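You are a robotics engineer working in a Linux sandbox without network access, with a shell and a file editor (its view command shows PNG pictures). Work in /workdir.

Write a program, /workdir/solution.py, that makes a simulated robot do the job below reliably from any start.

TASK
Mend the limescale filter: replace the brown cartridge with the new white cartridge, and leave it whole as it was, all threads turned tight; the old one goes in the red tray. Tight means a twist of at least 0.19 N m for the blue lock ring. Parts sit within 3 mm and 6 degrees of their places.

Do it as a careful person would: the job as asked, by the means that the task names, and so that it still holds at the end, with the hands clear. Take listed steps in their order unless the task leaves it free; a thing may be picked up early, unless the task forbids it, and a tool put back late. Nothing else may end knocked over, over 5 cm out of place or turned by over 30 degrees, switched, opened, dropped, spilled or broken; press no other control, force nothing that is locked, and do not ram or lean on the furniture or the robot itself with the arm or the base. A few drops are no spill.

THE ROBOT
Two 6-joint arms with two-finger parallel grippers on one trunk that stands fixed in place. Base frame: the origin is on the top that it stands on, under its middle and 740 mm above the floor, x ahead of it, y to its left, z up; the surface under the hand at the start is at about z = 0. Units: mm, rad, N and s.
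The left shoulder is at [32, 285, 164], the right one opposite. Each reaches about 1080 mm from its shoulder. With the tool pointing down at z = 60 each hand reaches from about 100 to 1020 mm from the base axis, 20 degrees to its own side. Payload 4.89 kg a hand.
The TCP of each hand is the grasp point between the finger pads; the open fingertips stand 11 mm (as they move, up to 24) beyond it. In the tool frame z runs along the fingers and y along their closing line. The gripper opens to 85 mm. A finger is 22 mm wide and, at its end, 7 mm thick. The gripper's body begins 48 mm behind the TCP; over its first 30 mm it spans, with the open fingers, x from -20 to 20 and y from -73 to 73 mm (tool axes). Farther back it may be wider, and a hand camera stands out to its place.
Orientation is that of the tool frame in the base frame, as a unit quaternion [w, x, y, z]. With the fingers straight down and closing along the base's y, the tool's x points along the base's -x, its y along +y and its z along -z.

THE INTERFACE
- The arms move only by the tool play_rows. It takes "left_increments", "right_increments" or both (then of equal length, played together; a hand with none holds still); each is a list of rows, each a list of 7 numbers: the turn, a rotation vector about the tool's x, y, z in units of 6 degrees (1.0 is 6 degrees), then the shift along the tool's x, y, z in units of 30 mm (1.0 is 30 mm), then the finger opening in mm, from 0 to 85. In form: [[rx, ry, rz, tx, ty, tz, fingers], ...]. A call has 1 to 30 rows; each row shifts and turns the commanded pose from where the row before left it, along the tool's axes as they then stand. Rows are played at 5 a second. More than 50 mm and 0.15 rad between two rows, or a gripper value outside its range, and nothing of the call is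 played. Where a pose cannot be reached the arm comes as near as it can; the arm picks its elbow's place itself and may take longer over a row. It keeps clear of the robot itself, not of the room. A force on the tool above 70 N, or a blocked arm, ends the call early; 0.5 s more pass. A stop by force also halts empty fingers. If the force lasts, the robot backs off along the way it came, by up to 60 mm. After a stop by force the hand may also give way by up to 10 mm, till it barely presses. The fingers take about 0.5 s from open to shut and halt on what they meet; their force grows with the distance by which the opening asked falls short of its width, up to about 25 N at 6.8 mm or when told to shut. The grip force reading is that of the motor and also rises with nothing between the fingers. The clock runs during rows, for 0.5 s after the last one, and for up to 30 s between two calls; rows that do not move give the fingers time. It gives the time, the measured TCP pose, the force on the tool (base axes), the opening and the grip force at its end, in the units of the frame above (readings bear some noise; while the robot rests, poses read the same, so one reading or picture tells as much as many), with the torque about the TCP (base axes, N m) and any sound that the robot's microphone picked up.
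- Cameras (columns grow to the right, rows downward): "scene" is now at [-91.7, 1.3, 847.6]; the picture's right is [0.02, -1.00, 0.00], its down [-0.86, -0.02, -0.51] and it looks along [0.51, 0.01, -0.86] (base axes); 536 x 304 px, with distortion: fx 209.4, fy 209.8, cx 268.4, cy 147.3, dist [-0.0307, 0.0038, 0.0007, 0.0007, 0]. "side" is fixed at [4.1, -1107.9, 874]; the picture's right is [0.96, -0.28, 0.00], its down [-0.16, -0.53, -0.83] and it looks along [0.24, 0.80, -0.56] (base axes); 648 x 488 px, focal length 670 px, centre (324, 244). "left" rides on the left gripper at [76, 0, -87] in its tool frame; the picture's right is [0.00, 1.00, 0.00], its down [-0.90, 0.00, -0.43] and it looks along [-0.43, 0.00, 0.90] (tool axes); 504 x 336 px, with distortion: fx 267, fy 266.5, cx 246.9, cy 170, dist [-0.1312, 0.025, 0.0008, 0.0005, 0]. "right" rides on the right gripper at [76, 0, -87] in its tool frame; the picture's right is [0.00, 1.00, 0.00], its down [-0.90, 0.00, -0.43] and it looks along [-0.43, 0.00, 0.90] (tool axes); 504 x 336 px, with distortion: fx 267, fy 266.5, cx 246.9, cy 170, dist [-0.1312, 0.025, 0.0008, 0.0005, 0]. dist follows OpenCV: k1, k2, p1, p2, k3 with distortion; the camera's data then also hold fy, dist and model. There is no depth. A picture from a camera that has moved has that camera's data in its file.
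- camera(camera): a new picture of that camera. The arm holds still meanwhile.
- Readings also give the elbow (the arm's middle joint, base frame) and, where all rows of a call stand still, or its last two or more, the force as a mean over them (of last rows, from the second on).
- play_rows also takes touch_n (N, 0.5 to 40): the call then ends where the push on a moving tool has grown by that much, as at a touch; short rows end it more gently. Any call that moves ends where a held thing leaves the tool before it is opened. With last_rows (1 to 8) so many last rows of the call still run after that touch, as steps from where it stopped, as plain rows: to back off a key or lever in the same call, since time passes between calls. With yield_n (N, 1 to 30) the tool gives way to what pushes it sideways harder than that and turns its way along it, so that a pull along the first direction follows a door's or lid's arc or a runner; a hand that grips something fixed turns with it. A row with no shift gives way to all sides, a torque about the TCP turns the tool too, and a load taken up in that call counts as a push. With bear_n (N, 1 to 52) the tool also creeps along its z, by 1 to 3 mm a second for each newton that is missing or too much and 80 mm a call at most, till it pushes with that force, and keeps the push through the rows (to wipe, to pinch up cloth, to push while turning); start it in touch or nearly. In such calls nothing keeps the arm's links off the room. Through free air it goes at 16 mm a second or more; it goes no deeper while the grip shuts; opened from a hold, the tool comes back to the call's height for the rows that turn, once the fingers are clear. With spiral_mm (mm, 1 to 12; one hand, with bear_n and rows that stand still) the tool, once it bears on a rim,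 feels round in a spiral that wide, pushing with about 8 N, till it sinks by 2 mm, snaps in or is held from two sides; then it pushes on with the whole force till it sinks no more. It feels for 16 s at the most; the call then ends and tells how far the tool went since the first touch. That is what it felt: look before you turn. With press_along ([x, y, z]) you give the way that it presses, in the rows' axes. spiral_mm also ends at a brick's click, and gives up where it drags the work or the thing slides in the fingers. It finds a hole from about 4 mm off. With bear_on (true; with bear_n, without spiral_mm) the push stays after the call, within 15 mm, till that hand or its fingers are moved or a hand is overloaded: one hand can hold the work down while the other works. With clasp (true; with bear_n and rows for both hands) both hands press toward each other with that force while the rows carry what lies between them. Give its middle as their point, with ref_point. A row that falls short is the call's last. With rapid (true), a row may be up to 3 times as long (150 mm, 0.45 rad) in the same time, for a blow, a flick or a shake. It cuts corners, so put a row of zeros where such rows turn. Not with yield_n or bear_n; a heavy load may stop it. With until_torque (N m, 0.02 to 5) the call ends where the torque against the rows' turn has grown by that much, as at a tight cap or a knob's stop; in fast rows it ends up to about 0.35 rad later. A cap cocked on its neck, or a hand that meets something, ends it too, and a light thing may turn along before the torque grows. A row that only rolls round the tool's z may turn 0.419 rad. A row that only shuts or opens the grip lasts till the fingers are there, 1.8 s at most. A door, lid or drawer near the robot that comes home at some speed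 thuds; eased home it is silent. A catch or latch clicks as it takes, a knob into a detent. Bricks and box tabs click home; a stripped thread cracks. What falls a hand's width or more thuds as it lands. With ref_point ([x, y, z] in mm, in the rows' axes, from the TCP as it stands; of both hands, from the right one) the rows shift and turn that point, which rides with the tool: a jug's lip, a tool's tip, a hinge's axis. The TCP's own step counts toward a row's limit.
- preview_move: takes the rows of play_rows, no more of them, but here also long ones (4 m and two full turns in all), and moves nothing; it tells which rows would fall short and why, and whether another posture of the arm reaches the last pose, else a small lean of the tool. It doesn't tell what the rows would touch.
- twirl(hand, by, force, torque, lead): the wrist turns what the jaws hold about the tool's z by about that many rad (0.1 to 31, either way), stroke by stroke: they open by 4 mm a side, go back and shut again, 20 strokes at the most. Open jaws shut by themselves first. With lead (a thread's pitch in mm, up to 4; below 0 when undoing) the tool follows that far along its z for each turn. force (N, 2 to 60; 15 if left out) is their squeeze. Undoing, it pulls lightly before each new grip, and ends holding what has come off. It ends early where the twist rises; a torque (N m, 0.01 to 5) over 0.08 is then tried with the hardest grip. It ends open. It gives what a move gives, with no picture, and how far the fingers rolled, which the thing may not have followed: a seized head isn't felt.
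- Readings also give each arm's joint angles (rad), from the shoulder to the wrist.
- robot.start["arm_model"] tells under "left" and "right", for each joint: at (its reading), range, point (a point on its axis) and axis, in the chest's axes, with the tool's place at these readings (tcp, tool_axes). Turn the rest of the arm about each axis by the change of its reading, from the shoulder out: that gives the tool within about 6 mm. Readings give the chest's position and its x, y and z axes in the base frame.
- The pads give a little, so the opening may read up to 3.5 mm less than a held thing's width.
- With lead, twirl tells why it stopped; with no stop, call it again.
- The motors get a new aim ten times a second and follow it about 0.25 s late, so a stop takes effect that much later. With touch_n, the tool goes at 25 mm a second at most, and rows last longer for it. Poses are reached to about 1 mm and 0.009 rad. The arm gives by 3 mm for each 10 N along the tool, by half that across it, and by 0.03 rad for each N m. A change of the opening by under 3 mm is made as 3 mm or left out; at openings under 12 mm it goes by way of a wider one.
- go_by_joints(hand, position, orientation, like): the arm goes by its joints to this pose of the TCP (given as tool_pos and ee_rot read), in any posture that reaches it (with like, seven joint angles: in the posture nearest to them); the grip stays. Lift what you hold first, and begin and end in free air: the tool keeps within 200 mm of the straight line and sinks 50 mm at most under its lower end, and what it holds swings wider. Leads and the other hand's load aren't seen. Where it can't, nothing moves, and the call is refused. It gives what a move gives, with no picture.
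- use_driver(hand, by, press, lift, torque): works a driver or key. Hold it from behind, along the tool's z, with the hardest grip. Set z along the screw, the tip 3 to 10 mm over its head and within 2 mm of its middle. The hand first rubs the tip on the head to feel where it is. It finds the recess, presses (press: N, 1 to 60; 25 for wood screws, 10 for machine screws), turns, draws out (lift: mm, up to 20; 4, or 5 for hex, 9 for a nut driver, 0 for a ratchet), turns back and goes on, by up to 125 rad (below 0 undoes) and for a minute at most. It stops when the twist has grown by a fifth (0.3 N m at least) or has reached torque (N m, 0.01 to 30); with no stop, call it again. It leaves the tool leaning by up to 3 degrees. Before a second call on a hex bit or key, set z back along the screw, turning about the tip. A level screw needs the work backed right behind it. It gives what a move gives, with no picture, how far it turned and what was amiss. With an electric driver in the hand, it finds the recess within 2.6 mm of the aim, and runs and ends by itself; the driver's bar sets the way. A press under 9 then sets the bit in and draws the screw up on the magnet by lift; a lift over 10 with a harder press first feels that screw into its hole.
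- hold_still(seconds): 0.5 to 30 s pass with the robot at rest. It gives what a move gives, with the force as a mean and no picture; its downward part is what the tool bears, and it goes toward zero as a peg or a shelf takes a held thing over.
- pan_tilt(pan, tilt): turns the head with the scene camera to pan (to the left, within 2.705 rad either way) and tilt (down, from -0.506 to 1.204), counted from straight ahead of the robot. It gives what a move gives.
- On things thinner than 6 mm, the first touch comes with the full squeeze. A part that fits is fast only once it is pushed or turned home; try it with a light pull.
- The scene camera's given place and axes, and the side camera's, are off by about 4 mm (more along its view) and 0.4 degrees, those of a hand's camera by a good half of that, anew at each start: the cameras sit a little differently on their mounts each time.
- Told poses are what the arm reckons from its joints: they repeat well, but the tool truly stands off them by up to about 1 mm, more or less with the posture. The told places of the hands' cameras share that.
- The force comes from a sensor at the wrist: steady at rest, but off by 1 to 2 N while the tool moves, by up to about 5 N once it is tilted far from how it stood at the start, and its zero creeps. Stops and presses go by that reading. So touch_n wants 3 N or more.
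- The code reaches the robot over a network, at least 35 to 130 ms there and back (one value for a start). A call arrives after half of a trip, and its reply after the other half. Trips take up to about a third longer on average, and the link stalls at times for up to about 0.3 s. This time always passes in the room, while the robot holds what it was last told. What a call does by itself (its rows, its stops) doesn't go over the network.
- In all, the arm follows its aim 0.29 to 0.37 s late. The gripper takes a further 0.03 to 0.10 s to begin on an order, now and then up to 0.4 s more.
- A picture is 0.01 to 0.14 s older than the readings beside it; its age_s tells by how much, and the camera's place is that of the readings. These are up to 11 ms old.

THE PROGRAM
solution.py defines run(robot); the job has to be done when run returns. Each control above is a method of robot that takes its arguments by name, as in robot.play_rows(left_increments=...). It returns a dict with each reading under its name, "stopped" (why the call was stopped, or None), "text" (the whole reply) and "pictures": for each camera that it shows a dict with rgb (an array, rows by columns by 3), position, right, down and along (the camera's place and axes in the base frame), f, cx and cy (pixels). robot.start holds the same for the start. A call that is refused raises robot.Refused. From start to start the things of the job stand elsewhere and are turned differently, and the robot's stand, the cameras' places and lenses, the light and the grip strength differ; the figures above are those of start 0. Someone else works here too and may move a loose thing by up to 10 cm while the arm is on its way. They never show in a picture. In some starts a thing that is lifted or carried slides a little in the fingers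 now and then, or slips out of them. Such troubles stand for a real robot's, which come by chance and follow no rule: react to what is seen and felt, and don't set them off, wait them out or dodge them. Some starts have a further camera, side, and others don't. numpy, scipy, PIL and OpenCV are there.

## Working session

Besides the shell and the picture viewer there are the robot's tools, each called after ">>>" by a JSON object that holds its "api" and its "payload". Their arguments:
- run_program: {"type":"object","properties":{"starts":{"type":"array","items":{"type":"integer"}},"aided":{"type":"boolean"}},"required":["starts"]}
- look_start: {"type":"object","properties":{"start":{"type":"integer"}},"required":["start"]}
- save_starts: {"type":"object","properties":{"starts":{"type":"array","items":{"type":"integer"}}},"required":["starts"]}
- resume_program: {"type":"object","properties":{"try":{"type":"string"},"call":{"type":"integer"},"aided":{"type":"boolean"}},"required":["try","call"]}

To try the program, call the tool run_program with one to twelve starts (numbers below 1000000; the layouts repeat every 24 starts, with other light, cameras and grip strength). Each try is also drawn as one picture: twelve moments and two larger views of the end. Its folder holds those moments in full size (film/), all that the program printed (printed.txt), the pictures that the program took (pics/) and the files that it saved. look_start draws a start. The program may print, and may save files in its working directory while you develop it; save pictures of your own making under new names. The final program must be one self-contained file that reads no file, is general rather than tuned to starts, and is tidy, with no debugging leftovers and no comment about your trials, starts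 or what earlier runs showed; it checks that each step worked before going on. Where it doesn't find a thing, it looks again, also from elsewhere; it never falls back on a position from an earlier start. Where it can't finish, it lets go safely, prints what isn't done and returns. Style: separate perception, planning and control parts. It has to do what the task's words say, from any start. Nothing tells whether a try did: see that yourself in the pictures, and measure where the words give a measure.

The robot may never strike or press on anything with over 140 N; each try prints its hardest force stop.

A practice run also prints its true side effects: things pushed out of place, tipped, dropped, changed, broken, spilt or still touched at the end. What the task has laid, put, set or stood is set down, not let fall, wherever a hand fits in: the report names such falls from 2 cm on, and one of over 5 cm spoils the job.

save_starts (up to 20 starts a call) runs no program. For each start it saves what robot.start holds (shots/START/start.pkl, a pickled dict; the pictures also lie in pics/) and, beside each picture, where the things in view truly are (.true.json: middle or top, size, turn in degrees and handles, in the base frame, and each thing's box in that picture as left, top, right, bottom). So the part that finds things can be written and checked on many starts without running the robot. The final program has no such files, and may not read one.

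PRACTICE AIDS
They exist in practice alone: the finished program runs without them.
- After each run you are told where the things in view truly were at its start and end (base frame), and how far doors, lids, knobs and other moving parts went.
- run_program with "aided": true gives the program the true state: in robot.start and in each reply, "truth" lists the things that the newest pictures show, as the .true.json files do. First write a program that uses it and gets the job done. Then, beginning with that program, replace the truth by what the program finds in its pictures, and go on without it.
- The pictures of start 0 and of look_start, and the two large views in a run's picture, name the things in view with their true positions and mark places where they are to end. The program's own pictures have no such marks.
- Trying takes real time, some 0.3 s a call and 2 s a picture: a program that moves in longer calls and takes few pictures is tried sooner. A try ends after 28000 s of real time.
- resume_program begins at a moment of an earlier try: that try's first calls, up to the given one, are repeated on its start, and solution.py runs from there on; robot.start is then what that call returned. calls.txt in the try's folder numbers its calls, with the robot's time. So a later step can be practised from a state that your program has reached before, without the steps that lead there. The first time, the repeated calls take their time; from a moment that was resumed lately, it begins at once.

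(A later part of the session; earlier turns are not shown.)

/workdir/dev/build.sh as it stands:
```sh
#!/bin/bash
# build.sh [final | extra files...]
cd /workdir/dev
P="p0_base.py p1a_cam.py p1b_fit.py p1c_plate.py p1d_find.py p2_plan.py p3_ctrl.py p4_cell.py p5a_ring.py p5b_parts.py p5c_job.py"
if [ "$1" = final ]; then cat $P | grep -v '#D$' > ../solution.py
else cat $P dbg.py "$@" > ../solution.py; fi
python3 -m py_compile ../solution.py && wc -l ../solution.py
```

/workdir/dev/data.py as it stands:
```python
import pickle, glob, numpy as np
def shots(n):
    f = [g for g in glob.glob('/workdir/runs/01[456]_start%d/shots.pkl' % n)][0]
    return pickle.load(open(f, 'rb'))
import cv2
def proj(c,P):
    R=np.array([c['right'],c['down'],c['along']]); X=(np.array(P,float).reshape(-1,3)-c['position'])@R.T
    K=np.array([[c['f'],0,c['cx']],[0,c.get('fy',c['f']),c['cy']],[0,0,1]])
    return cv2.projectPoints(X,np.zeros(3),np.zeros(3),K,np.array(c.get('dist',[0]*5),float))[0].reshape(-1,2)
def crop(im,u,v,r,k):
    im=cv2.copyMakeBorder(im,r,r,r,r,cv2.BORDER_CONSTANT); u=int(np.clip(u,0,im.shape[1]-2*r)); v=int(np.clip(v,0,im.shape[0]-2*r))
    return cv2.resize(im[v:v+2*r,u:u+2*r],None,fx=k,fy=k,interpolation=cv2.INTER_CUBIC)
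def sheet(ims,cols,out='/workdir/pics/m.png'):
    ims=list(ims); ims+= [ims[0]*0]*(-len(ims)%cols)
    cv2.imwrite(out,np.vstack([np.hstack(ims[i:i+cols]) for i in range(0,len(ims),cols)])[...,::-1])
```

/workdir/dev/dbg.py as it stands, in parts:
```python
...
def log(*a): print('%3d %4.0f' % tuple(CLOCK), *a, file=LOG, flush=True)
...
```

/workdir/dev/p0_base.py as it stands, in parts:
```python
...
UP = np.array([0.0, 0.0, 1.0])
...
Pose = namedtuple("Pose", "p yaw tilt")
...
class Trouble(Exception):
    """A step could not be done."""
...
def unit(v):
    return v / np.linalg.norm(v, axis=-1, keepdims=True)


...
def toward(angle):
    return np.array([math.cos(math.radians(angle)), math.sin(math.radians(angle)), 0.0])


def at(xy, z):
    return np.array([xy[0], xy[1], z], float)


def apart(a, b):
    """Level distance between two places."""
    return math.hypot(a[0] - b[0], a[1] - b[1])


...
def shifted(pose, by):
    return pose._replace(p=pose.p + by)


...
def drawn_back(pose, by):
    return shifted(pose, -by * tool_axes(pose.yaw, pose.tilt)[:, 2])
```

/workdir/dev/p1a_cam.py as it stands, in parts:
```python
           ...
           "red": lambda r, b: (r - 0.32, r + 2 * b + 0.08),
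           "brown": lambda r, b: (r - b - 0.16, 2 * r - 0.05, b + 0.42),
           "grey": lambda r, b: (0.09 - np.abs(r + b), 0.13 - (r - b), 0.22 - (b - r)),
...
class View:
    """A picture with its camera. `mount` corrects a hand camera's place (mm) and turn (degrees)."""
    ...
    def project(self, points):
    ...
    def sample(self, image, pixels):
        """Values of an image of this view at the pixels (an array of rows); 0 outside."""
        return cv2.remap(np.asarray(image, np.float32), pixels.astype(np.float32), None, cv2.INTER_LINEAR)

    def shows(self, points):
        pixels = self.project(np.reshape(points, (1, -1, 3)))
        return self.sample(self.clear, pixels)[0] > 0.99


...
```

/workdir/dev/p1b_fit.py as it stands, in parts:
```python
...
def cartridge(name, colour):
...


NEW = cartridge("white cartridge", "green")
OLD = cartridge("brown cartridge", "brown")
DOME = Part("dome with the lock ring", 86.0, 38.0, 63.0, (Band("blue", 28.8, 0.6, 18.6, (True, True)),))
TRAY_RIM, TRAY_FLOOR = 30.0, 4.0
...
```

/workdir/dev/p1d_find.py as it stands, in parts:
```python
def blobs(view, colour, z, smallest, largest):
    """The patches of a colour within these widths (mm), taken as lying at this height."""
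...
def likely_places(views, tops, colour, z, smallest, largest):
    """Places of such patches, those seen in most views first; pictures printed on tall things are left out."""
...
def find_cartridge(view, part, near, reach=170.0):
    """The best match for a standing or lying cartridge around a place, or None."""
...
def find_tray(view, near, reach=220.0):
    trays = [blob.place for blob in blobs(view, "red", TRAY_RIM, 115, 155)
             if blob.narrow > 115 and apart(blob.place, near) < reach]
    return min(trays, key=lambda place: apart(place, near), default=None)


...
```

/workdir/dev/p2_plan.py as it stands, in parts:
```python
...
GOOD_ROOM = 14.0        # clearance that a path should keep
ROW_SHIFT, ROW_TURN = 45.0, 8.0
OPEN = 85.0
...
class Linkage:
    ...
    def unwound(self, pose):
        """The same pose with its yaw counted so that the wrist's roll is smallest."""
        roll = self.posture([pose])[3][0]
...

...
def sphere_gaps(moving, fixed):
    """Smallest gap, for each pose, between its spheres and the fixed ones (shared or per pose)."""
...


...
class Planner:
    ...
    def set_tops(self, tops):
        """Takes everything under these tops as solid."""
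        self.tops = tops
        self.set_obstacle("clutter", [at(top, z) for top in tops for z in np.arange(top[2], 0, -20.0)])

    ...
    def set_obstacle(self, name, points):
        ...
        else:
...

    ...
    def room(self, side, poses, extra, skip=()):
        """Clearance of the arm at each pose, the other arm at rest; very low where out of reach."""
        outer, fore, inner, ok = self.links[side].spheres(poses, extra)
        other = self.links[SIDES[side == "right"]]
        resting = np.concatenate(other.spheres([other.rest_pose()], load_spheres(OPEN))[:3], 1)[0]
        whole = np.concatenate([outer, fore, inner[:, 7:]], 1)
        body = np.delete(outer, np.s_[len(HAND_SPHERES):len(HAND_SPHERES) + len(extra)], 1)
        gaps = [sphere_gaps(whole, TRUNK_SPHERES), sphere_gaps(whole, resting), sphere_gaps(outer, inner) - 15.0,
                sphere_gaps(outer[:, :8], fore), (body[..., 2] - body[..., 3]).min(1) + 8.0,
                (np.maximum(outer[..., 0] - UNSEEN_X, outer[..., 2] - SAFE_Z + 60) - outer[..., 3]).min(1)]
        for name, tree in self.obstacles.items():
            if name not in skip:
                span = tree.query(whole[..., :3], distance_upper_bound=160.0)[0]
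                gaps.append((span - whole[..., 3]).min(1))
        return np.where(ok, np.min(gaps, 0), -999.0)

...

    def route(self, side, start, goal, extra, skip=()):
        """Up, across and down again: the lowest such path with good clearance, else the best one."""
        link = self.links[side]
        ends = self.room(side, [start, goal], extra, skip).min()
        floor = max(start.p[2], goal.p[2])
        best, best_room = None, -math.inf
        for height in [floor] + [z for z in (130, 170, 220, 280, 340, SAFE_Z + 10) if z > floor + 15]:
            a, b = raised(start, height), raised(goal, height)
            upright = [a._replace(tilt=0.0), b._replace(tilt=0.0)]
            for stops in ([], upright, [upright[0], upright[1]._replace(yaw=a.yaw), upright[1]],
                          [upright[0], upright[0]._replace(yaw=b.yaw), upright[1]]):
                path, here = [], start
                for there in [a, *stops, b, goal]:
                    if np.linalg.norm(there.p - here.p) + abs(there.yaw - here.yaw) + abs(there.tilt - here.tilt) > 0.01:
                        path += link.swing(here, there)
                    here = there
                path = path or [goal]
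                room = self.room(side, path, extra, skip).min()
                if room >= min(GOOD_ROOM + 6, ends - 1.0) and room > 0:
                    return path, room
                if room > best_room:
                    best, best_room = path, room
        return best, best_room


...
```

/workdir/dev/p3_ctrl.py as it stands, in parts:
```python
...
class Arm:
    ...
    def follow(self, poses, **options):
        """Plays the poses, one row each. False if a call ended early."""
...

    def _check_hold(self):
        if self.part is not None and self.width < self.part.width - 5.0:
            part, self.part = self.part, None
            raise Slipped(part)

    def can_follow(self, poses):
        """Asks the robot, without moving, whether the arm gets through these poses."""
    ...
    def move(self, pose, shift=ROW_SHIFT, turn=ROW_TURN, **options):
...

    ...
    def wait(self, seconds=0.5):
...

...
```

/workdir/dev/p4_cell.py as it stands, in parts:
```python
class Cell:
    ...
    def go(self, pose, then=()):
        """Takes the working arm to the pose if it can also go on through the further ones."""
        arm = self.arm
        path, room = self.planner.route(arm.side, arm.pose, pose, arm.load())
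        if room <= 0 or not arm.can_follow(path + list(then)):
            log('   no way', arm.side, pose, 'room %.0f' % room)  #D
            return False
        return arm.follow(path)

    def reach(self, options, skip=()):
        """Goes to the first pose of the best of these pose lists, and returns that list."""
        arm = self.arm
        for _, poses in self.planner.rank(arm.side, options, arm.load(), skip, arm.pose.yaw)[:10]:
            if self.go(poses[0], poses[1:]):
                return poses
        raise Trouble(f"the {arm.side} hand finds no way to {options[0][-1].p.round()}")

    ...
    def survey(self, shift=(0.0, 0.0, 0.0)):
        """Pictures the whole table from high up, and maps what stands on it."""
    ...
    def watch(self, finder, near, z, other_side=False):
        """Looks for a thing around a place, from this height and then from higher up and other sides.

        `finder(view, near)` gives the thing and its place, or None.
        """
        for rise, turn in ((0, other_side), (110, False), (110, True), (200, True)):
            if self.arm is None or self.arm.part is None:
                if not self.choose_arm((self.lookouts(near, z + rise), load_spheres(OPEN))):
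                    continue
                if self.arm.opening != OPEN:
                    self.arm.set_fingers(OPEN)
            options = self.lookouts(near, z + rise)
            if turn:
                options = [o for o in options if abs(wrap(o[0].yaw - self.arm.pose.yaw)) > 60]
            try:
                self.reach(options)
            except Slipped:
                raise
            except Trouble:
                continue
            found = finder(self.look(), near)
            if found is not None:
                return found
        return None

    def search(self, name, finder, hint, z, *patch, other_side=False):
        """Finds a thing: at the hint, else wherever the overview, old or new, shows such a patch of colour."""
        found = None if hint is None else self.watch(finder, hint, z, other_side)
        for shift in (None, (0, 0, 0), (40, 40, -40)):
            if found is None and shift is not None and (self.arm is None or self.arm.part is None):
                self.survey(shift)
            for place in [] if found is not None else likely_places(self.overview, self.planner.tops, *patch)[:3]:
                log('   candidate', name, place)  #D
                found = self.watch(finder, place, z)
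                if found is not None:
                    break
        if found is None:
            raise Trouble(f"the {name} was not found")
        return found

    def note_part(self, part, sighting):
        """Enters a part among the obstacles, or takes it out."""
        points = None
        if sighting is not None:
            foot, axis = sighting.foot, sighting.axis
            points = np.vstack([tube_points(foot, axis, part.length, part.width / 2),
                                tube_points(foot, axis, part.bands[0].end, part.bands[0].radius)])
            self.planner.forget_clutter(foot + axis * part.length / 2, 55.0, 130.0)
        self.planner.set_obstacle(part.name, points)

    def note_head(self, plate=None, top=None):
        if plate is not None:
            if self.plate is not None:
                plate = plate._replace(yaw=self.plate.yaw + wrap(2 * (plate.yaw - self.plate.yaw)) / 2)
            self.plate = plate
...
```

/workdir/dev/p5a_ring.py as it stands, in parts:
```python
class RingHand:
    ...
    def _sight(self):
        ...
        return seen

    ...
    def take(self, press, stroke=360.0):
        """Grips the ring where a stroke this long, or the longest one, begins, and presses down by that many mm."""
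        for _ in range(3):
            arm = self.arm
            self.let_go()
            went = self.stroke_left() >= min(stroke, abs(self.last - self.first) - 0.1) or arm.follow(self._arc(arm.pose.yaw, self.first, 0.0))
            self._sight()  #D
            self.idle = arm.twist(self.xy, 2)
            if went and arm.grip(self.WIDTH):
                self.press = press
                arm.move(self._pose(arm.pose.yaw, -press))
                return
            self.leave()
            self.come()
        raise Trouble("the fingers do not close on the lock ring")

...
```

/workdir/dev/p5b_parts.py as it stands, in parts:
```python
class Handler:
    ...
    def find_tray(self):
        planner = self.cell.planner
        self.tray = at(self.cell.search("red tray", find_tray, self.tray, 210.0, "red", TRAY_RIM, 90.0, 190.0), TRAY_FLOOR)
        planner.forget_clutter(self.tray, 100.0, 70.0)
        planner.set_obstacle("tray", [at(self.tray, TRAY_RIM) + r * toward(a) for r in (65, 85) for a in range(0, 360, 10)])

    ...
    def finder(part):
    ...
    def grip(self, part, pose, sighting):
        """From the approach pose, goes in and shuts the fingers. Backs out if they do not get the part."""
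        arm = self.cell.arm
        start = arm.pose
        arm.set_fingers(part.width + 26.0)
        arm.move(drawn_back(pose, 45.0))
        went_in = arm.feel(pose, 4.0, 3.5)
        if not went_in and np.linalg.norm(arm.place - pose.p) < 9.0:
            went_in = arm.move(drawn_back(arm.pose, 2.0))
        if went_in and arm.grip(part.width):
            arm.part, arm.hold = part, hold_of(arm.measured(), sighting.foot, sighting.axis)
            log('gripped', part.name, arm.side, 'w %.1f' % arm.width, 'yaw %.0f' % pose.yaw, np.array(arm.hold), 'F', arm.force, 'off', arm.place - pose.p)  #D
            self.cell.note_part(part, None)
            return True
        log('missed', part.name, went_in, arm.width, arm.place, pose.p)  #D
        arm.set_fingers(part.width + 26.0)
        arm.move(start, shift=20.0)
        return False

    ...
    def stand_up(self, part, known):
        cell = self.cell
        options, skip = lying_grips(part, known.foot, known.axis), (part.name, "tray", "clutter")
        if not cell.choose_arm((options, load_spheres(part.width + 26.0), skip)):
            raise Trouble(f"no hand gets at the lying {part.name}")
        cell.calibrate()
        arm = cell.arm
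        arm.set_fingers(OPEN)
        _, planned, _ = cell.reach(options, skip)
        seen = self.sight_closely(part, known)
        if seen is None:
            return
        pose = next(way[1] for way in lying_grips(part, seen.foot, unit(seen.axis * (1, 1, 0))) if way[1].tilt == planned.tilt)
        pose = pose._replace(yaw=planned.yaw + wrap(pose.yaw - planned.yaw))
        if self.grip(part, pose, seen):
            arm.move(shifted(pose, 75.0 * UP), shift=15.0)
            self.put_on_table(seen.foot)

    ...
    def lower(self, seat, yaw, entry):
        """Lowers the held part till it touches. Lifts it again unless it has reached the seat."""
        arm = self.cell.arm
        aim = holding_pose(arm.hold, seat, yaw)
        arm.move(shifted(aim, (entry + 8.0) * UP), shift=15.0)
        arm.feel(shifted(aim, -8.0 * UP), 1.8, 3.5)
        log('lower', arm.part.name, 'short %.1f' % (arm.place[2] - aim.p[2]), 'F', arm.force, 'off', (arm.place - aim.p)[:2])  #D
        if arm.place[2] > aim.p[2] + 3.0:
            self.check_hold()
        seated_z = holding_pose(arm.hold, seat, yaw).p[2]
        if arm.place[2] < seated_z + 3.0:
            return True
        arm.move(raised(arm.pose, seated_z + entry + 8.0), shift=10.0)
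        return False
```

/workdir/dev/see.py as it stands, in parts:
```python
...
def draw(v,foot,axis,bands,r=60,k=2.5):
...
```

```bash
cd /workdir; for s in 1 4; do echo "--- $s"; grep -v "truth\|turned\|ring seen" runs/018_start$s/log.txt | cut -c1-200 | head -70; done; grep "ring seen" runs/018_start1/log.txt | cut -c1-200
```

```text
--- 1
  0    0 == find the parts
 67   70    candidate filter head [287.8 -37.9  25. ]
 70   74    candidate white cartridge [248.  212.2  45. ]
 73   77 found white cartridge Sighting(foot=array([249.3, 210.9,  10.5]), axis=array([-0., -0.,  1.]), support=np.float64(0.8115942028985508))
 73   77    candidate red tray [ 238.2 -216.    30. ]
 76   81 == undo the lock ring
 94  102 calibrated left 5 [1.05, -2.02, 1.8, -0.02, 0.11, 0.16] worst 0.86 err [ 0.8 -0. ]
 97  106 ring window left -15.0 82.5
105  117 F [-1.7 -2.3 21.5] w 56.8
106  119    break 0.36 [ 1.6  0.5 17.7]
211  288    pull 0.5
212  290 == set the dome aside
216  294 head err [0.  0.3] yaw 94.3 3
220  302 gripped dome with the lock ring left w 37.3 yaw 75 [ 0.2 63.   0. ] F [-0.5  0.1  0. ] off [0.3 0.1 0. ]
222  307 spot [409.    5.3   0. ]
225  310 in hand dome with the lock ring [ 0.2 63.   0. ] -> [-0.3 62.  -1.3] true centre [ 1.2  0.6 19.4]
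227  315 set down dome with the lock ring True dz 1.3 [0.2 0.6 0.1]
229  318 == put the brown cartridge in the red tray
233  322 head err [-0.2  0.5] yaw 274.4 3
237  329 gripped brown cartridge left w 27.1 yaw 75 [-0.3 57.9  0. ] F [0.1 0.2 0.1] off [ 0.4 -0.4 -0.1]
243  336    no way left Pose(p=array([ 237.1, -218.5,  111.9]), yaw=np.float64(45.0), tilt=0.02109058254695106) room 9
246  340 in hand brown cartridge [-0.3 57.9  0. ] -> None true centre [ 0.1 -0.1 19.8]
248  346 set down brown cartridge True dz -0.0 [-0.4  0.   0.6]
258  354    no way left Pose(p=array([293.1, 793.1, 400. ]), yaw=58.0, tilt=0.0) room -3
259  355    stop left ['left hand out of reach, approached as far as the arm can: row 1 (row 1: the arm would meet the other arm; short by 25.0 mm and 0.0 rad)'] [ 237.6 -218.4  212.8] [-0.6 -0.1 -0.4
259  355    no way left Pose(p=array([293.1, 793.1, 400. ]), yaw=58.0, tilt=0.0) room -3
259  355 TROUBLE the left arm cannot get out of the way
260  356    no way left Pose(p=array([293.1, 793.1, 400. ]), yaw=58.0, tilt=0.0) room -3
261  357    stop left ['left hand out of reach, approached as far as the arm can: row 1 (row 1: the arm would meet the other arm; short by 44.0 mm and 0.0 rad)'] [ 237.6 -218.5  212.7] [-0.5 -0.1 -0.5
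261  357    no way left Pose(p=array([293.1, 793.1, 400. ]), yaw=58.0, tilt=0.0) room -3
--- 4
  0    0 == find the parts
 67   65    candidate filter head [ 350.8 -102.5   25. ]
 70   69    candidate white cartridge [259.5 186.2  45. ]
 73   72 found white cartridge Sighting(foot=array([261.3, 184.8,   7.8]), axis=array([-0., -0.,  1.]), support=np.float64(0.8115942028985508))
 73   72    candidate red tray [ 285.1 -300.2   30. ]
 79   84 == undo the lock ring
101  114 calibrated left 5 [1.44, 0.19, 3.34, -0.09, -0.12, -0.05] worst 0.68 err [ 0.5 -0.3]
104  118 ring window left 7.5 90.0
112  128 F [-6.3  4.3 18.6] w 57.1
113  129    break 0.27 [-7.8  3.4 18.7]
236  304    pull 0.8
237  305 == set the dome aside
241  309 head err [0.6 0.1] yaw -192.5 4
245  316 gripped dome with the lock ring left w 36.7 yaw 90 [-0.4 63.2 -0.2] F [0.4 0.4 0.7] off [ 0.6 -0.4  0.2]
247  321 spot [431.2  12.6   0. ]
250  324 in hand dome with the lock ring [-0.4 63.2 -0.2] -> [-0.5 62.6 -0.9] true centre [-0.3  0.6 19.7]
252  329 set down dome with the lock ring True dz 0.5 [-0.2  0.7  0.8]
254  331 == put the brown cartridge in the red tray
272  357 calibrated right 5 [0.07, 2.47, 1.09, -0.02, 0.05, 0.05] worst 0.44 err [0.5 0.2]
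276  361 head err [0.5 0.2] yaw -192.2 4
280  368 gripped brown cartridge right w 27.1 yaw 60 [ 0.8 56.6 -0.2] F [-3.2  2.2  0.5] off [ 2.3 -0.4 -1.4]
288  377 in hand brown cartridge [ 0.8 56.6 -0.2] -> [ 1.8 55.9  0.5] true centre [ 1.8 -0.1 17.5]
290  383 set down brown cartridge True dz 0.1 [-0.4 -0.1  0.8]
308  397    candidate brown cartridge [ 407.8 -108.3   45. ]
320  408    candidate brown cartridge [ 553.3 -571.1   45. ]
332  421    candidate brown cartridge [192.9 506.4  45. ]
394  477    candidate brown cartridge [ 553.4 -571.1   45. ]
409  496    candidate brown cartridge [ 549.6 -477.8   45. ]
418  504 found brown cartridge Sighting(foot=array([ 537.2, -580.1,   14. ]), axis=array([ 1. , -0.1, -0. ]), support=np.float64(0.44642857142857145))
418  504 in tray? [ 574.9 -584.7   13.4] [ 286.8 -302.5    4. ]
421  509    stop right stopped in row 15 (right hand): the force on the tool passed its limit at 127 N (the readings are from after the stop); the commanded pose is now the measured one [ 637.1 -596.4
436  521 found brown cartridge Sighting(foot=array([ 603.9, -473. ,   13.9]), axis=array([1. , 0.1, 0. ]), support=np.float64(0.46551724137931033))
437  522    no way right Pose(p=array([ 703.1, -461.1,   93.6]), yaw=np.float64(-173.11402579328328), tilt=-30) room -999
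439  526    stop right stopped in row 12 (right hand): the force on the tool passed its limit at 114 N (the readings are from after the stop); the commanded pose is now the measured one [ 693.8 -466. 
441  527    stop right stopped in row 4 (right hand): the force on the tool passed its limit at 86 N (the readings are from after the stop); the commanded pose is now the measured one [ 681.4 -466.1  
443  532    stop right stopped in row 20 (right hand): the held thing left the tool; the commanded pose is now the measured one [ 716.2 -462.8  176.6] [-0.3 -0.8  0.2]
443  532    no way right Pose(p=array([ 729.4, -457.9,   74.8]), yaw=np.float64(6.885974206716735), tilt=50) room -999
443  532 TROUBLE the right hand finds no way to [ 666. -466.  104.]
444  534    no way right Pose(p=array([ 293.3, -793.2,  400. ]), yaw=-58.0, tilt=0.0) room -999
445  535    stop right ['right hand out of reach, approached as far as the arm can: row 5 (row 5: joint 3 at its end (1 is at the shoulder); short by 22.0 mm and 0.0 rad)'] [ 716.1 -462.1  367.1] [-0.
445  535    no way right Pose(p=array([ 293.3, -793.2,  400. ]), yaw=-58.0, tilt=0.0) room -999
 98  106    ring seen (array([ 1.2, -0. ]), 'sup 0.67') axis err [ 0.8 -0. ] plate None
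101  112    ring seen (array([ 1. , -0.3]), 'sup 0.50') axis err [ 0.8 -0. ] plate None
111  128    ring seen (array([0.7, 0. ]), 'sup 0.48') axis err [-0.2  1. ] plate None
120  142    ring seen (array([0.8, 0. ]), 'sup 0.46') axis err [-0.2  1. ] plate None
129  156    ring seen (array([ 0.9, -0.2]), 'sup 0.42') axis err [-0.2 -0. ] plate None
138  170    ring seen (array([ 0.6, -0.6]), 'sup 0.50') axis err [-1.2 -0. ] plate None
147  185    ring seen (array([ 0.8, -0.4]), 'sup 0.46') axis err [-1.2 -0. ] plate None
156  200    ring seen (array([ 1. , -0.2]), 'sup 0.50') axis err [-1.2 -0. ] plate None
165  215    ring seen (array([ 1.4, -0.3]), 'sup 0.50') axis err [-1.2 -0. ] plate None
174  230    ring seen (array([ 0.3, -0.1]), 'sup 0.44') axis err [-2.2 -0. ] plate None
183  245    ring seen (array([ 0.5, -0.3]), 'sup 0.54') axis err [-2.2 -0. ] plate None
192  259    ring seen (array([ 0.5, -0.4]), 'sup 0.46') axis err [-2.2 -1. ] plate None
201  274    ring seen (array([0.3, 0.3]), 'sup 0.50') axis err [-2.2 -0. ] plate None
```

View /workdir/runs/018_start4/film.png

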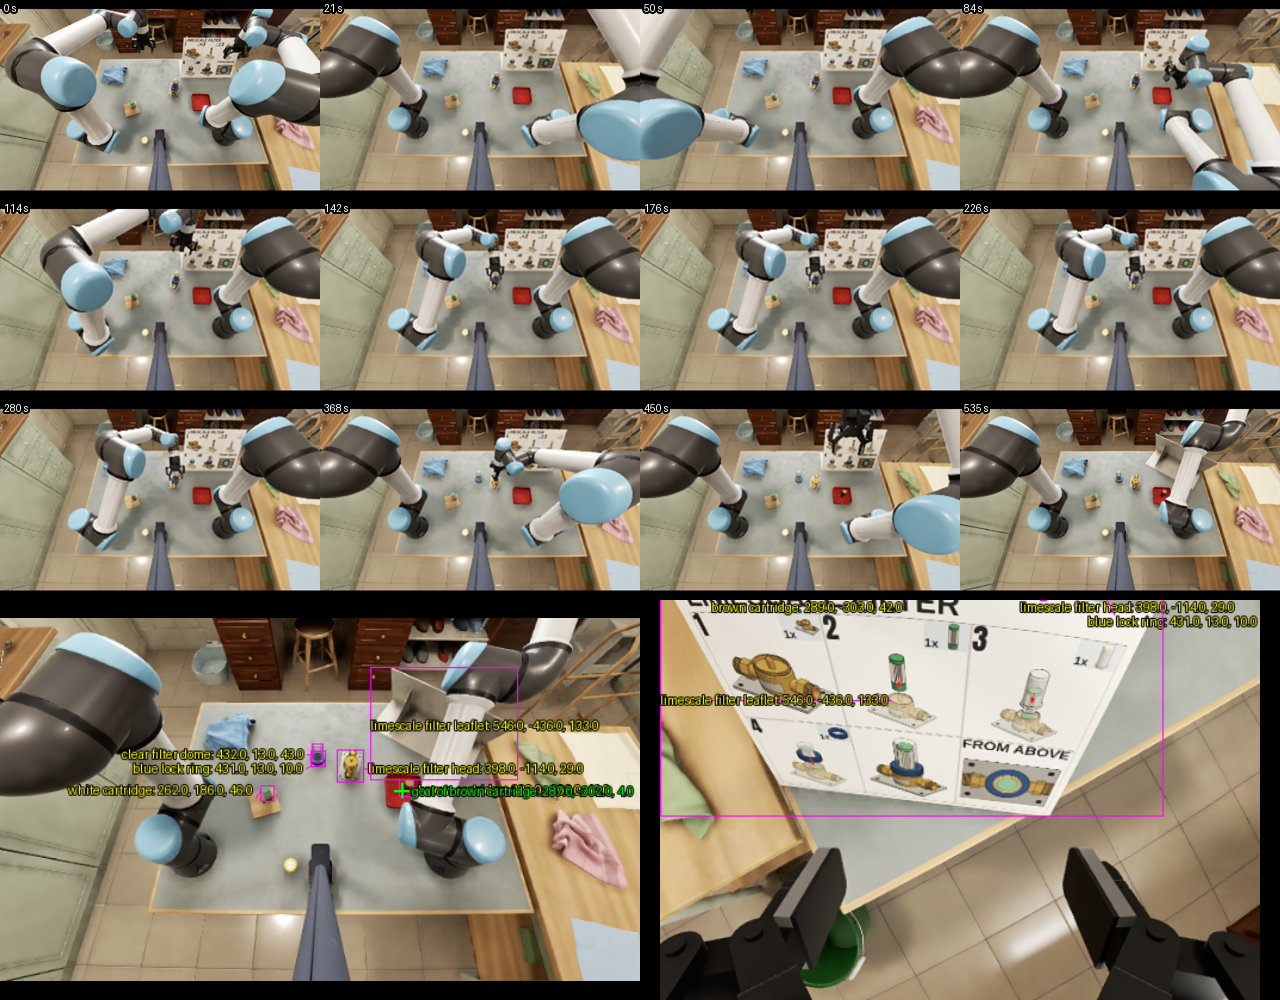

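```bash
cd /workdir; ls runs/018_start4/pics | sed -n '60,110p' | tr '\n' ' '; grep -n "camera" runs/018_start4/calls.txt | sed -n '40,56p' | tr '\n' ';'; cat runs/018_start4/pics/$(ls runs/018_start4/pics | grep json | tail -1) | head -30 | tr -d '\n '; cat dev/mont.py
```

```text
110_left.png 113_left.json 113_left.png 117_left.json 117_left.png 121_left.json 121_left.png 125_left.json 125_left.png 137_left.json 137_left.png 148_left.json 148_left.png 158_left.json 158_left.png 168_left.json 168_left.png 179_left.json 179_left.png 189_left.json 189_left.png 199_left.json 199_left.png 209_left.json 209_left.png 219_left.json 219_left.png 229_left.json 229_left.png 238_left.json 238_left.png 248_left.json 248_left.png 258_left.json 258_left.png 274_left.json 274_left.png 284_left.json 284_left.png 295_right.json 295_right.png 299_right.json 299_right.png 302_right.json 302_right.png 305_right.json 305_right.png 308_right.json 308_right.png 312_right.json 312_right.png 199:199 251.8 s camera;208:208 264.5 s camera;217:217 277.6 s camera;226:226 290.7 s camera;241:241 308.7 s camera;250:250 323.8 s camera;260:260 344.9 s camera;263:263 348.6 s camera;266:266 351.0 s camera;269:269 353.9 s camera;272:272 357.3 s camera;276:276 360.7 s camera;285:285 374.6 s camera;288:288 377.3 s camera;296:296 388.6 s camera;299:299 389.7 s camera;302:302 391.2 s camera;{"position":[610.2,-590.4,487.2],"right":[-0.0104,-0.9996,-0.0261],"down":[-0.9101,-0.0015,0.4146],"along":[-0.4144,0.028,-0.9097],"f":267.0,"cx":246.9,"cy":170.0,"fy":266.5,"dist":[-0.1312,0.025,0.0008,0.0005,0],"model":"radial","age_s":0.026}import sys
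from PIL import Image, ImageDraw
out, cols, scale = sys.argv[1], int(sys.argv[2]), float(sys.argv[3])
fs = sys.argv[4:]
ims=[Image.open(f).convert('RGB') for f in fs]
w=int(max(i.width for i in ims)*scale); h=int(max(i.height for i in ims)*scale)
W=Image.new('RGB',(w*cols,h*((len(ims)+cols-1)//cols)))
for k,(f,im) in enumerate(zip(fs,ims)):
    im=im.resize((int(im.width*scale),int(im.height*scale)),Image.LANCZOS)
    ImageDraw.Draw(im).text((3,3),f[-34:],fill=(255,255,0))
    W.paste(im,((k%cols)*w,(k//cols)*h))
W.save(out)
```

```bash
cd /workdir; ls runs/018_start4/pics/*.png | xargs -n1 basename | awk -F_ '$1>312 && $1<360' | tr '\n' ' '; python3 dev/mont.py pics/m.png 3 0.85 $(ls runs/018_start4/pics/*.png | awk -F'[/_]' '$5>318 && $5<345' | head -6)
```

```text
322_right.png 325_right.png 334_right.png 337_right.png 340_right.png 343_right.png 346_right.png 349_right.png 352_right.png 355_right.png 358_right.png 
```

View /workdir/pics/m.png

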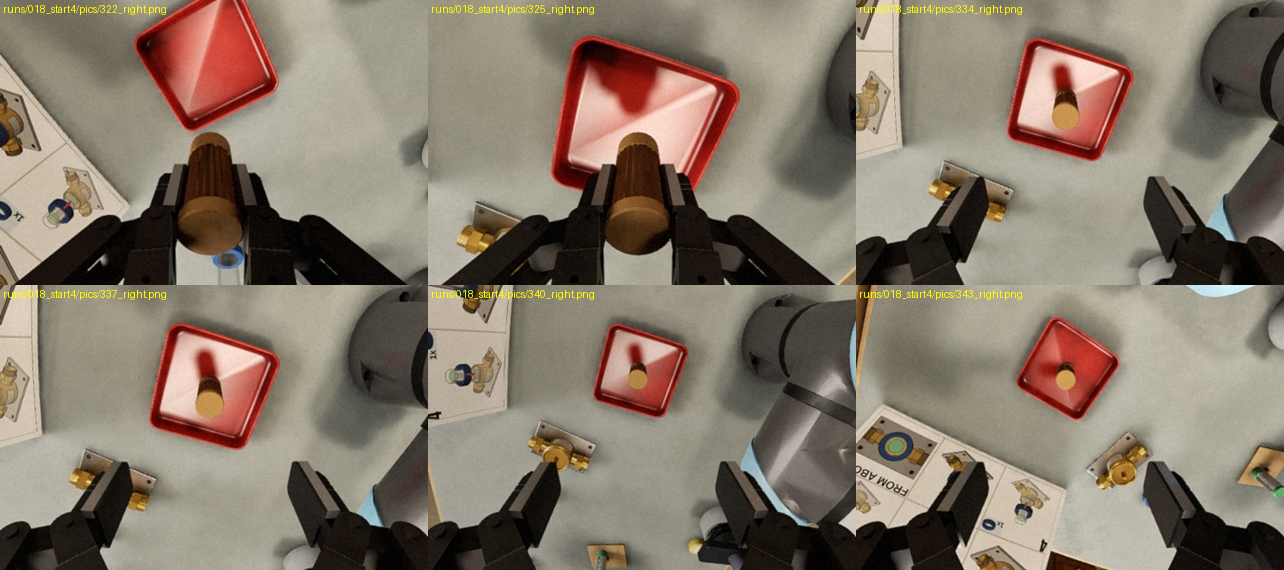

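```bash
cd /workdir; cat >> dev/see.py <<'E'
import json, glob, os
from PIL import Image
def load(png, open_fingers=True):
    d=json.load(open(png[:-4]+'.json')); d['rgb']=np.array(Image.open(png).convert('RGB')); return View(d,None,open_fingers)
def pics(run, lo=0, hi=9999):
    fs=glob.glob('/workdir/runs/%s/pics/*_[lr]*t.png'%run); key=lambda f:int(os.path.basename(f).split('_')[0])
    return [f for f in sorted(fs,key=key) if lo<=key(f)<=hi]
E
cat > dev/t_b.py <<'E'
import sys; sys.path.insert(0,'/workdir/dev')
from see import *
for run,foot,lo,hi in (('018_start4',(289,-303,4),334,346),('018_start1',(237,-218,4),285,999),('018_start2',(91,-196,4),0,999),('018_start3',(275,-157,4),0,999)):
    n=0
    L=[l for l in open('/workdir/runs/%s/log.txt'%run) if 'set down brown' in l]; c=int(L[0].split()[0]); 
    for f in pics(run,max(lo,c+30),hi):
        v=load(f); foot=np.array(foot,float)
        if not v.shows([foot,foot+76*UP]).all() or np.linalg.norm(v.place-foot)>420: continue
        front=unit((v.place-foot)*(1,1,0)); R,B=v._chroma
        def s(P): px=v.project(np.array(P,float)[None]); return '%5.2f %5.2f g%3.0f'%(np.median(v.sample(R,px)),np.median(v.sample(B,px)),np.median(v.sample(v.rgb[...,1],px)))
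        print(f[14:],'| top',s([foot+76*UP+5*toward(a) for a in range(0,360,60)]),'| body',s([foot+13.5*front+z*UP for z in (30,40,50)]),'| cap',s([foot+13.8*front+z*UP for z in (6,8,10)]),'| tray',s([foot+40*toward(a) for a in range(0,360,30)]))
        n+=1
        if n>3: break
E
python3 dev/t_b.py; cat dev/col.py | head -45
```

```text
018_start4/pics/334_right.png | top  0.20 -0.34 g148 | body  0.34 -0.16 g 24 | cap  0.27 -0.22 g 46 | tray  0.17  0.00 g173
018_start4/pics/337_right.png | top  0.20 -0.34 g146 | body  0.36 -0.19 g 21 | cap  0.28 -0.22 g 44 | tray  0.15  0.00 g174
018_start4/pics/340_right.png | top  0.19 -0.33 g134 | body  0.31 -0.22 g 25 | cap  0.31 -0.18 g 29 | tray  0.33 -0.02 g103
018_start4/pics/343_right.png | top  0.19 -0.33 g156 | body  0.28 -0.21 g 28 | cap  0.31 -0.19 g 49 | tray  0.62 -0.05 g 64
018_start1/pics/289_left.png | top  0.23 -0.33 g119 | body  0.23 -0.05 g  6 | cap  0.57 -0.07 g 30 | tray  0.63 -0.06 g 47
018_start1/pics/293_left.png | top  0.24 -0.32 g113 | body  0.25 -0.07 g  9 | cap  0.59 -0.07 g 28 | tray  0.64 -0.06 g 48
018_start2/pics/279_left.png | top  0.29 -0.14 g 18 | body  0.75 -0.05 g 68 | cap  0.81 -0.06 g 53 | tray  0.61 -0.06 g 39
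018_start2/pics/288_left.png | top  0.21 -0.34 g162 | body  0.33 -0.12 g 16 | cap  0.39 -0.14 g 17 | tray  0.42 -0.04 g125
018_start2/pics/291_left.png | top  0.21 -0.34 g154 | body  0.32 -0.12 g 13 | cap  0.34 -0.15 g 20 | tray  0.43 -0.04 g119
018_start2/pics/294_left.png | top  0.19 -0.33 g174 | body  0.33 -0.13 g 15 | cap  0.34 -0.10 g 44 | tray  0.39 -0.04 g122
018_start3/pics/255_right.png | top  0.28 -0.15 g 31 | body  0.25 -0.23 g113 | cap  0.49 -0.01 g 84 | tray  0.31 -0.02 g 82
018_start3/pics/263_right.png | top  0.19 -0.33 g123 | body  0.31 -0.20 g 19 | cap  0.26 -0.22 g 36 | tray  0.52 -0.04 g 55
018_start3/pics/266_right.png | top  0.19 -0.32 g138 | body  0.31 -0.21 g 24 | cap  0.29 -0.19 g 24 | tray  0.49 -0.03 g 65
018_start3/pics/269_right.png | top  0.20 -0.34 g139 | body  0.24 -0.27 g 78 | cap  0.28 -0.21 g 33 | tray  0.61 -0.06 g 45
import sys; sys.path.insert(0,'/workdir/dev')
from data import *
import cv2
def proj(c,P):
    R=np.array([c['right'],c['down'],c['along']]); X=(np.array(P,float).reshape(-1,3)-c['position'])@R.T
    K=np.array([[c['f'],0,c['cx']],[0,c.get('fy',c['f']),c['cy']],[0,0,1]])
    return cv2.projectPoints(X,np.zeros(3),np.zeros(3),K,np.array(c.get('dist',[0]*5),float))[0].reshape(-1,2)
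rng=np.random.default_rng(0)
G={k:[] for k in ('ring','cap','tray','table','pyjama','brown','stand')}
def samp(c,P,k):
    uv=proj(c,P).round().astype(int); h,w=c['rgb'].shape[:2]
    ok=(uv[:,0]>=0)&(uv[:,0]<w)&(uv[:,1]>=0)&(uv[:,1]<200)
    G[k].append(c['rgb'][uv[ok,1],uv[ok,0]])
for n in range(24):
    for s in shots(n):
        c=s['pic']; T=s['truth']
        if s['tag']=='ring':
            H=np.array(T['blue lock ring']['centre']); d=np.array(c['position'])-H; a=np.arctan2(d[1],d[0])+rng.uniform(-1.3,1.3,12)
            samp(c,H+np.c_[25*np.cos(a),25*np.sin(a),0*a+8],'ring'); samp(c,H+np.c_[29*np.cos(a),29*np.sin(a),0*a],'ring')
            samp(c,H+np.c_[rng.uniform(-7,7,(6,2)),np.full(6,66)],'brown')
            samp(c,H+np.c_[90*np.cos(a),90*np.sin(a),0*a-52],'table')
        if s['tag'] in('cart','cart_hi'):
            t=T['white cartridge']; W=np.array(t['centre'])
            if t['tilt']<20: samp(c,W+np.c_[rng.uniform(-7,7,(20,2)),np.full(20,38)],'cap')
            else:
                u=np.array([np.cos(np.radians(t['yaw'])),np.sin(np.radians(t['yaw'])),0])
                for e in(-34,34): samp(c,W+e*u+np.c_[rng.uniform(-1.5,1.5,(10,2)),np.full(10,14)],'cap')
            if 'cartridge stand' in T: samp(c,np.array(T['cartridge stand']['centre'])+np.c_[rng.uniform(-30,30,(20,2)),np.full(20,-2)],'stand')
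        if s['tag']=='tray':
            samp(c,np.array(T['red tray']['centre'])+np.c_[rng.uniform(-45,45,(40,2)),np.full(40,-11)],'tray')
        if s['tag']=='survey' and 'blue pyjama top' in T:
            samp(c,np.array(T['blue pyjama top']['centre'])+np.c_[rng.uniform(-30,30,(20,2)),np.zeros(20)],'pyjama')

im=np.full((700,900,3),255,np.uint8)
def P(a,b): return (int(400+a*200),int(400-b*200))
for v in np.arange(-2,3,.5):
    cv2.line(im,P(v,-2),P(v,2),(220,220,220)); cv2.line(im,P(-2,v),P(3,v),(220,220,220)); cv2.putText(im,'%.1f'%v,(P(v,0)[0],690),0,.4,(0,0,0)); cv2.putText(im,'%.1f'%v,(0,P(0,v)[1]),0,.4,(0,0,0))
for k,col in zip(G,((255,0,0),(0,160,0),(0,0,255),(120,120,120),(255,200,0),(20,60,120),(0,170,255))):
    p=np.vstack(G[k]).astype(float)+4; l=np.log(p)
    for a,b in zip(l[:,0]-l[:,1],l[:,2]-l[:,1]): cv2.circle(im,P(a,b),1,col,-1)
    print(k,'max',np.percentile(p.max(1),[1,50,99]),'R/G',np.percentile(l[:,0]-l[:,1],[2,50,98]).round(2),'B/G',np.percentile(l[:,2]-l[:,1],[2,50,98]).round(2))
cv2.imwrite('/workdir/pics/m.png',im)
```

```bash
cd /workdir/dev; python3 - <<'E'
def sub(f,*pairs):
    s=open(f).read()
    for a,b in zip(pairs[::2],pairs[1::2]):
        assert s.count(a)==1,(f,a,s.count(a))
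        s=s.replace(a,b)
    open(f,'w').write(s)
open('ed.py','w').write('''def sub(f,*pairs):
    f='/workdir/dev/'+f; s=open(f).read()
    for a,b in zip(pairs[::2],pairs[1::2]):
        assert s.count(a)==1,(f,a,s.count(a))
        s=s.replace(a,b)
    open(f,'w').write(s)
def between(f,a,b,new):
    f='/workdir/dev/'+f; s=open(f).read(); i=s.index(a); j=s.index(b,i) if b else len(s)
    open(f,'w').write(s[:i]+new+s[j:])
''')
sub('p1a_cam.py','''"brown": lambda r, b: (r - b - 0.16, 2 * r - 0.05, b + 0.42),''','''"tan": lambda r, b: (-b - 0.75 * r, -b - 0.13, 2 * r - 0.16, b + 0.46),''')
sub('p1b_fit.py','cartridge("brown cartridge", "brown")','cartridge("brown cartridge", "tan")')
sub('p1d_find.py','''    trays = [blob.place for blob in blobs(view, "red", TRAY_RIM, 115, 155)
             if blob.narrow > 115 and apart(blob.place, near) < reach]
    return min(trays, key=lambda place: apart(place, near), default=None)''','''    trays = [blob for blob in blobs(view, "red", TRAY_RIM, 115, 155) if blob.narrow > 115 and apart(blob.place, near) < reach]
    return min(trays, key=lambda blob: apart(blob.place, near), default=None)''')
E
cat > t_b2.py <<'E'
import sys; sys.path.insert(0,'/workdir/dev')
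from see import *
ims=[]
for run,foot in (('018_start4',(289,-303,4)),('018_start1',(237,-218,4)),('018_start2',(91,-196,4)),('018_start3',(275,-157,4))):
    L=[l for l in open('/workdir/runs/%s/log.txt'%run) if 'set down brown' in l]; c=int(L[0].split()[0]); n=0
    for f in pics(run,c+36):
        v=load(f); foot=np.array(foot,float)
        if not v.shows([foot,foot+76*UP]).all() or np.linalg.norm(v.place-foot)>480: continue
        s=find_cartridge(v,OLD,foot); t=find_tray(v,foot)
        print(f[14:],s and (s.foot-foot,s.axis,round(s.support,2)), t and t.place-foot)
        ims.append(draw(v,*( (s.foot,s.axis) if s else (foot,UP)),OLD.bands,40,2.5)); n+=1
        if n>5: break
sheet(ims,6)
E
python3 t_b2.py
```

```text
018_start4/pics/334_right.png (array([ 0.27, -2.37, -1.43]), array([ 0., -0.,  1.]), np.float64(0.68)) [-1.75 -2.14 26.  ]
018_start4/pics/337_right.png (array([ 0.28, -3.11, -0.17]), array([ 0., -0.,  1.]), np.float64(0.59)) [-1.79 -2.11 26.  ]
018_start4/pics/340_right.png (array([ 0.43, -2.22, -2.24]), array([ 0., -0.,  1.]), np.float64(0.68)) [-1.97 -1.98 26.  ]
018_start4/pics/343_right.png (array([-1.65, -0.95, -2.1 ]), array([-0., -0.,  1.]), np.float64(0.7)) [-5.16  0.01 26.  ]
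018_start4/pics/349_right.png (array([-1.87, -0.48, -2.52]), array([0., 0., 1.]), np.float64(0.73)) [-2.95 11.46 26.  ]
018_start4/pics/352_right.png (array([-2.05, -0.14, -2.64]), array([0., 0., 1.]), np.float64(0.66)) [-2.83  9.41 26.  ]
018_start1/pics/289_left.png (array([ 4.37,  1.55, -3.56]), array([0., 0., 1.]), np.float64(0.7)) [ 1.51  0.84 26.  ]
018_start1/pics/293_left.png (array([ 5.38,  1.99, -5.52]), array([ 0., -0.,  1.]), np.float64(0.7)) [ 1.61  0.74 26.  ]
018_start2/pics/288_left.png (array([-0.44,  0.48, -3.09]), array([-0.,  0.,  1.]), np.float64(0.68)) [ 0.31  1.09 26.  ]
018_start2/pics/291_left.png (array([-0.7 , -0.17, -1.52]), array([0., 0., 1.]), np.float64(0.64)) [ 0.56  0.79 26.  ]
018_start2/pics/294_left.png (array([ 0.01, -0.77, -1.87]), array([-0., -0.,  1.]), np.float64(0.67)) [ 0.45  0.49 26.  ]
018_start2/pics/297_left.png (array([-0.15,  0.6 , -1.9 ]), array([-0.,  0.,  1.]), np.float64(0.7)) [-0.13  3.   26.  ]
018_start2/pics/611_right.png (array([-2.7 , -1.47, -1.25]), array([0., 0., 1.]), np.float64(0.62)) None
018_start2/pics/775_left.png (array([-2.51, -3.88, -3.8 ]), array([0., 0., 1.]), np.float64(0.52)) [ 7.82 11.86 26.  ]
018_start3/pics/263_right.png (array([-0.03, -4.03, -4.62]), array([ 0., -0.,  1.]), np.float64(0.72)) [ 0.48 -6.05 26.  ]
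018_start3/pics/266_right.png (array([ 0.35, -4.23, -4.46]), array([ 0., -0.,  1.]), np.float64(0.77)) [ 0.63 -6.14 26.  ]
018_start3/pics/269_right.png (array([ 0.67, -5.17, -1.82]), array([ 0., -0.,  1.]), np.float64(0.65)) [ 0.06 -6.01 26.  ]
018_start3/pics/273_right.png (array([ 5.14, -1.19,  0.35]), array([0., 0., 1.]), np.float64(0.83)) [ 4.35 -0.57 26.  ]
```

View /workdir/pics/m.png

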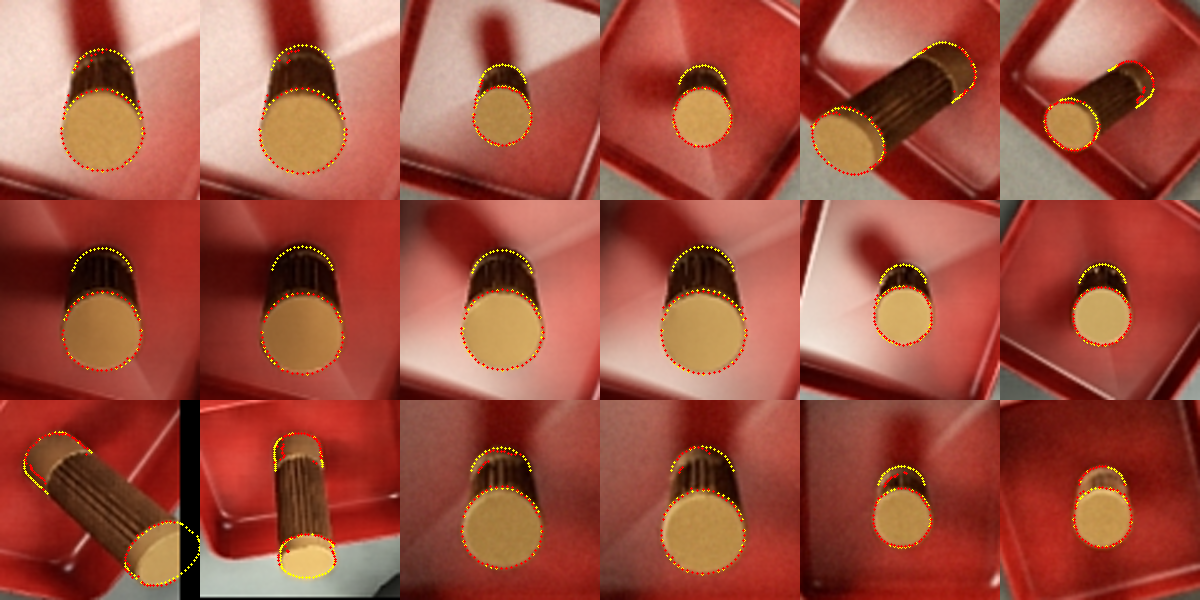

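```bash
cd /workdir/dev; python3 - <<'E'
from ed import *
sub('p2_plan.py','ROW_SHIFT, ROW_TURN = 45.0, 8.0','ROW_SHIFT, ROW_TURN = 30.0, 8.0',
'''        self.set_obstacle("clutter", [at(top, z) for top in tops for z in np.arange(top[2], 0, -20.0)])''',
'''        for name, group in (("low clutter", tops[tops[:, 2] < 40]), ("tall clutter", tops[tops[:, 2] >= 40])):
            self.set_obstacle(name, [at(top, z) for top in group for z in np.arange(top[2], 0, -20.0)])''',
'sphere_gaps(whole, resting), ','sphere_gaps(whole, resting) - 20.0, ',
'''    def route(self, side, start, goal, extra, skip=()):
        """Up, across and down again: the lowest such path with good clearance, else the best one."""
''','''    def routes(self, side, start, goal, extra):
        """Paths that keep clear: the plain one first, then detours through the open space before the arm."""
        path, room = self._hop(side, start, goal, extra)
        if room > 0:
            yield path
        link = self.links[side]
        for z, reach, turn in itertools.product((220.0, 300.0), (380.0, 480.0), (0.0, 25.0, -25.0)):
            heading = link.sign * turn
            hub = link.unwound(Pose(at(link.base + reach * toward(heading), z), heading, 0.0))
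            if self.room(side, [hub], extra)[0] > GOOD_ROOM:
                (first, room), (second, more_room) = self._hop(side, start, hub, extra), self._hop(side, hub, goal, extra)
                if min(room, more_room) > 0:
                    yield first + second

    def _hop(self, side, start, goal, extra):
        """Up, across and down again: the lowest such path with good clearance, else the best one."""
''','ends = self.room(side, [start, goal], extra, skip).min()','ends = self.room(side, [start, goal], extra).min()',
'room = self.room(side, path, extra, skip).min()','room = self.room(side, path, extra).min()')
between('p4_cell.py','        path, room = self.planner.route','    def reach(','''        for path in itertools.islice(self.planner.routes(arm.side, arm.pose, pose, arm.load()), 3):
            if arm.can_follow(path + list(then)):
                return arm.follow(path) and arm.settle()
            log('   preview refuses', arm.side, pose)  #D
        log('   no way', arm.side, pose)  #D
        return False

''')
between('p4_cell.py','    def search(','    def note_part(','''    def search(self, name, finder, hint, z, *patch, other_side=False):
        """Finds a thing: at the hint, else wherever the overview, old or new, shows such a patch of colour.

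        Anywhere but at the hint, it must show at the same place from a second side: a printed picture does not.
        """
        def places():
            if hint is not None:
                yield hint
            for shift in (None, (0, 0, 0), (40, 40, -40)):
                if shift is not None:
                    if self.arm is not None and self.arm.part is not None:
                        return
                    self.survey(shift)
                yield from likely_places(self.overview, self.planner.tops, *patch)[:4]

        for place in places():
            log('   candidate', name, place) if place is not hint else None  #D
            found = self.watch(finder, place, z, other_side)
            if found is None:
                continue
            if place is hint and apart(found[0], hint) < 8.0:
                return found
            again = self.watch(finder, found[0], z, other_side=True)
            log('   confirm', name, found[0], again and again[0])  #D
            if again is not None and apart(again[0], found[0]) < 16.0:
                return again
        raise Trouble(f"the {name} was not found")

''')
sub('p4_cell.py','`finder(view, near)` gives the thing and its place, or None.','`finder(view, near)` gives None or the thing, as a tuple that begins with its place.')
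sub('p5b_parts.py','''        self.tray = at(self.cell.search("red tray", find_tray, self.tray, 210.0, "red", TRAY_RIM, 90.0, 190.0), TRAY_FLOOR)
''','''        blob = self.cell.search("red tray", find_tray, self.tray, 210.0, "red", TRAY_RIM, 90.0, 190.0)
        self.tray = at(blob.place, TRAY_FLOOR)
''','(part.name, "tray", "clutter")','(part.name, "tray", "low clutter")',
'''        arm.move(drawn_back(pose, 45.0))
''','''        arm.move(drawn_back(pose, 45.0))
        arm.settle()
''','''        arm.move(shifted(aim, (entry + 8.0) * UP), shift=15.0)
''','''        arm.move(shifted(aim, (entry + 8.0) * UP), shift=15.0)
        arm.settle()
''')
sub('p3_ctrl.py','''    def _check_hold(self):''','''    def settle(self):
        """In free air, makes up for what the tool stands off its commanded place. False if that is stopped."""
        if np.linalg.norm(self.place - self.pose.p) < 0.6:
            return True
        self.wait()
        log('      settle', self.place - self.pose.p) if np.linalg.norm(self.place - self.pose.p) > 1.5 else None  #D
        self._aim = (self.place, self._aim[1])
        return self.follow([self.pose])

    def _check_hold(self):''')
sub('p5a_ring.py',"            self._sight()  #D\n","")
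E
./build.sh; cd ..; cat > dev/lg.sh <<'E'
#!/bin/bash
# lg.sh run_start [pattern-to-drop]
grep -v "truth\|   turned .* tw \|ring seen\|head err\|in hand\|candidate\|confirm\|saw \|${2:-zzzz}" /workdir/runs/$1/log.txt | sed 's/np.float64//g; s/dome with the lock ring/dome/' | cut -c1-${W:-170}
E
chmod +x dev/lg.sh
```

```text
1784 ../solution.py
```

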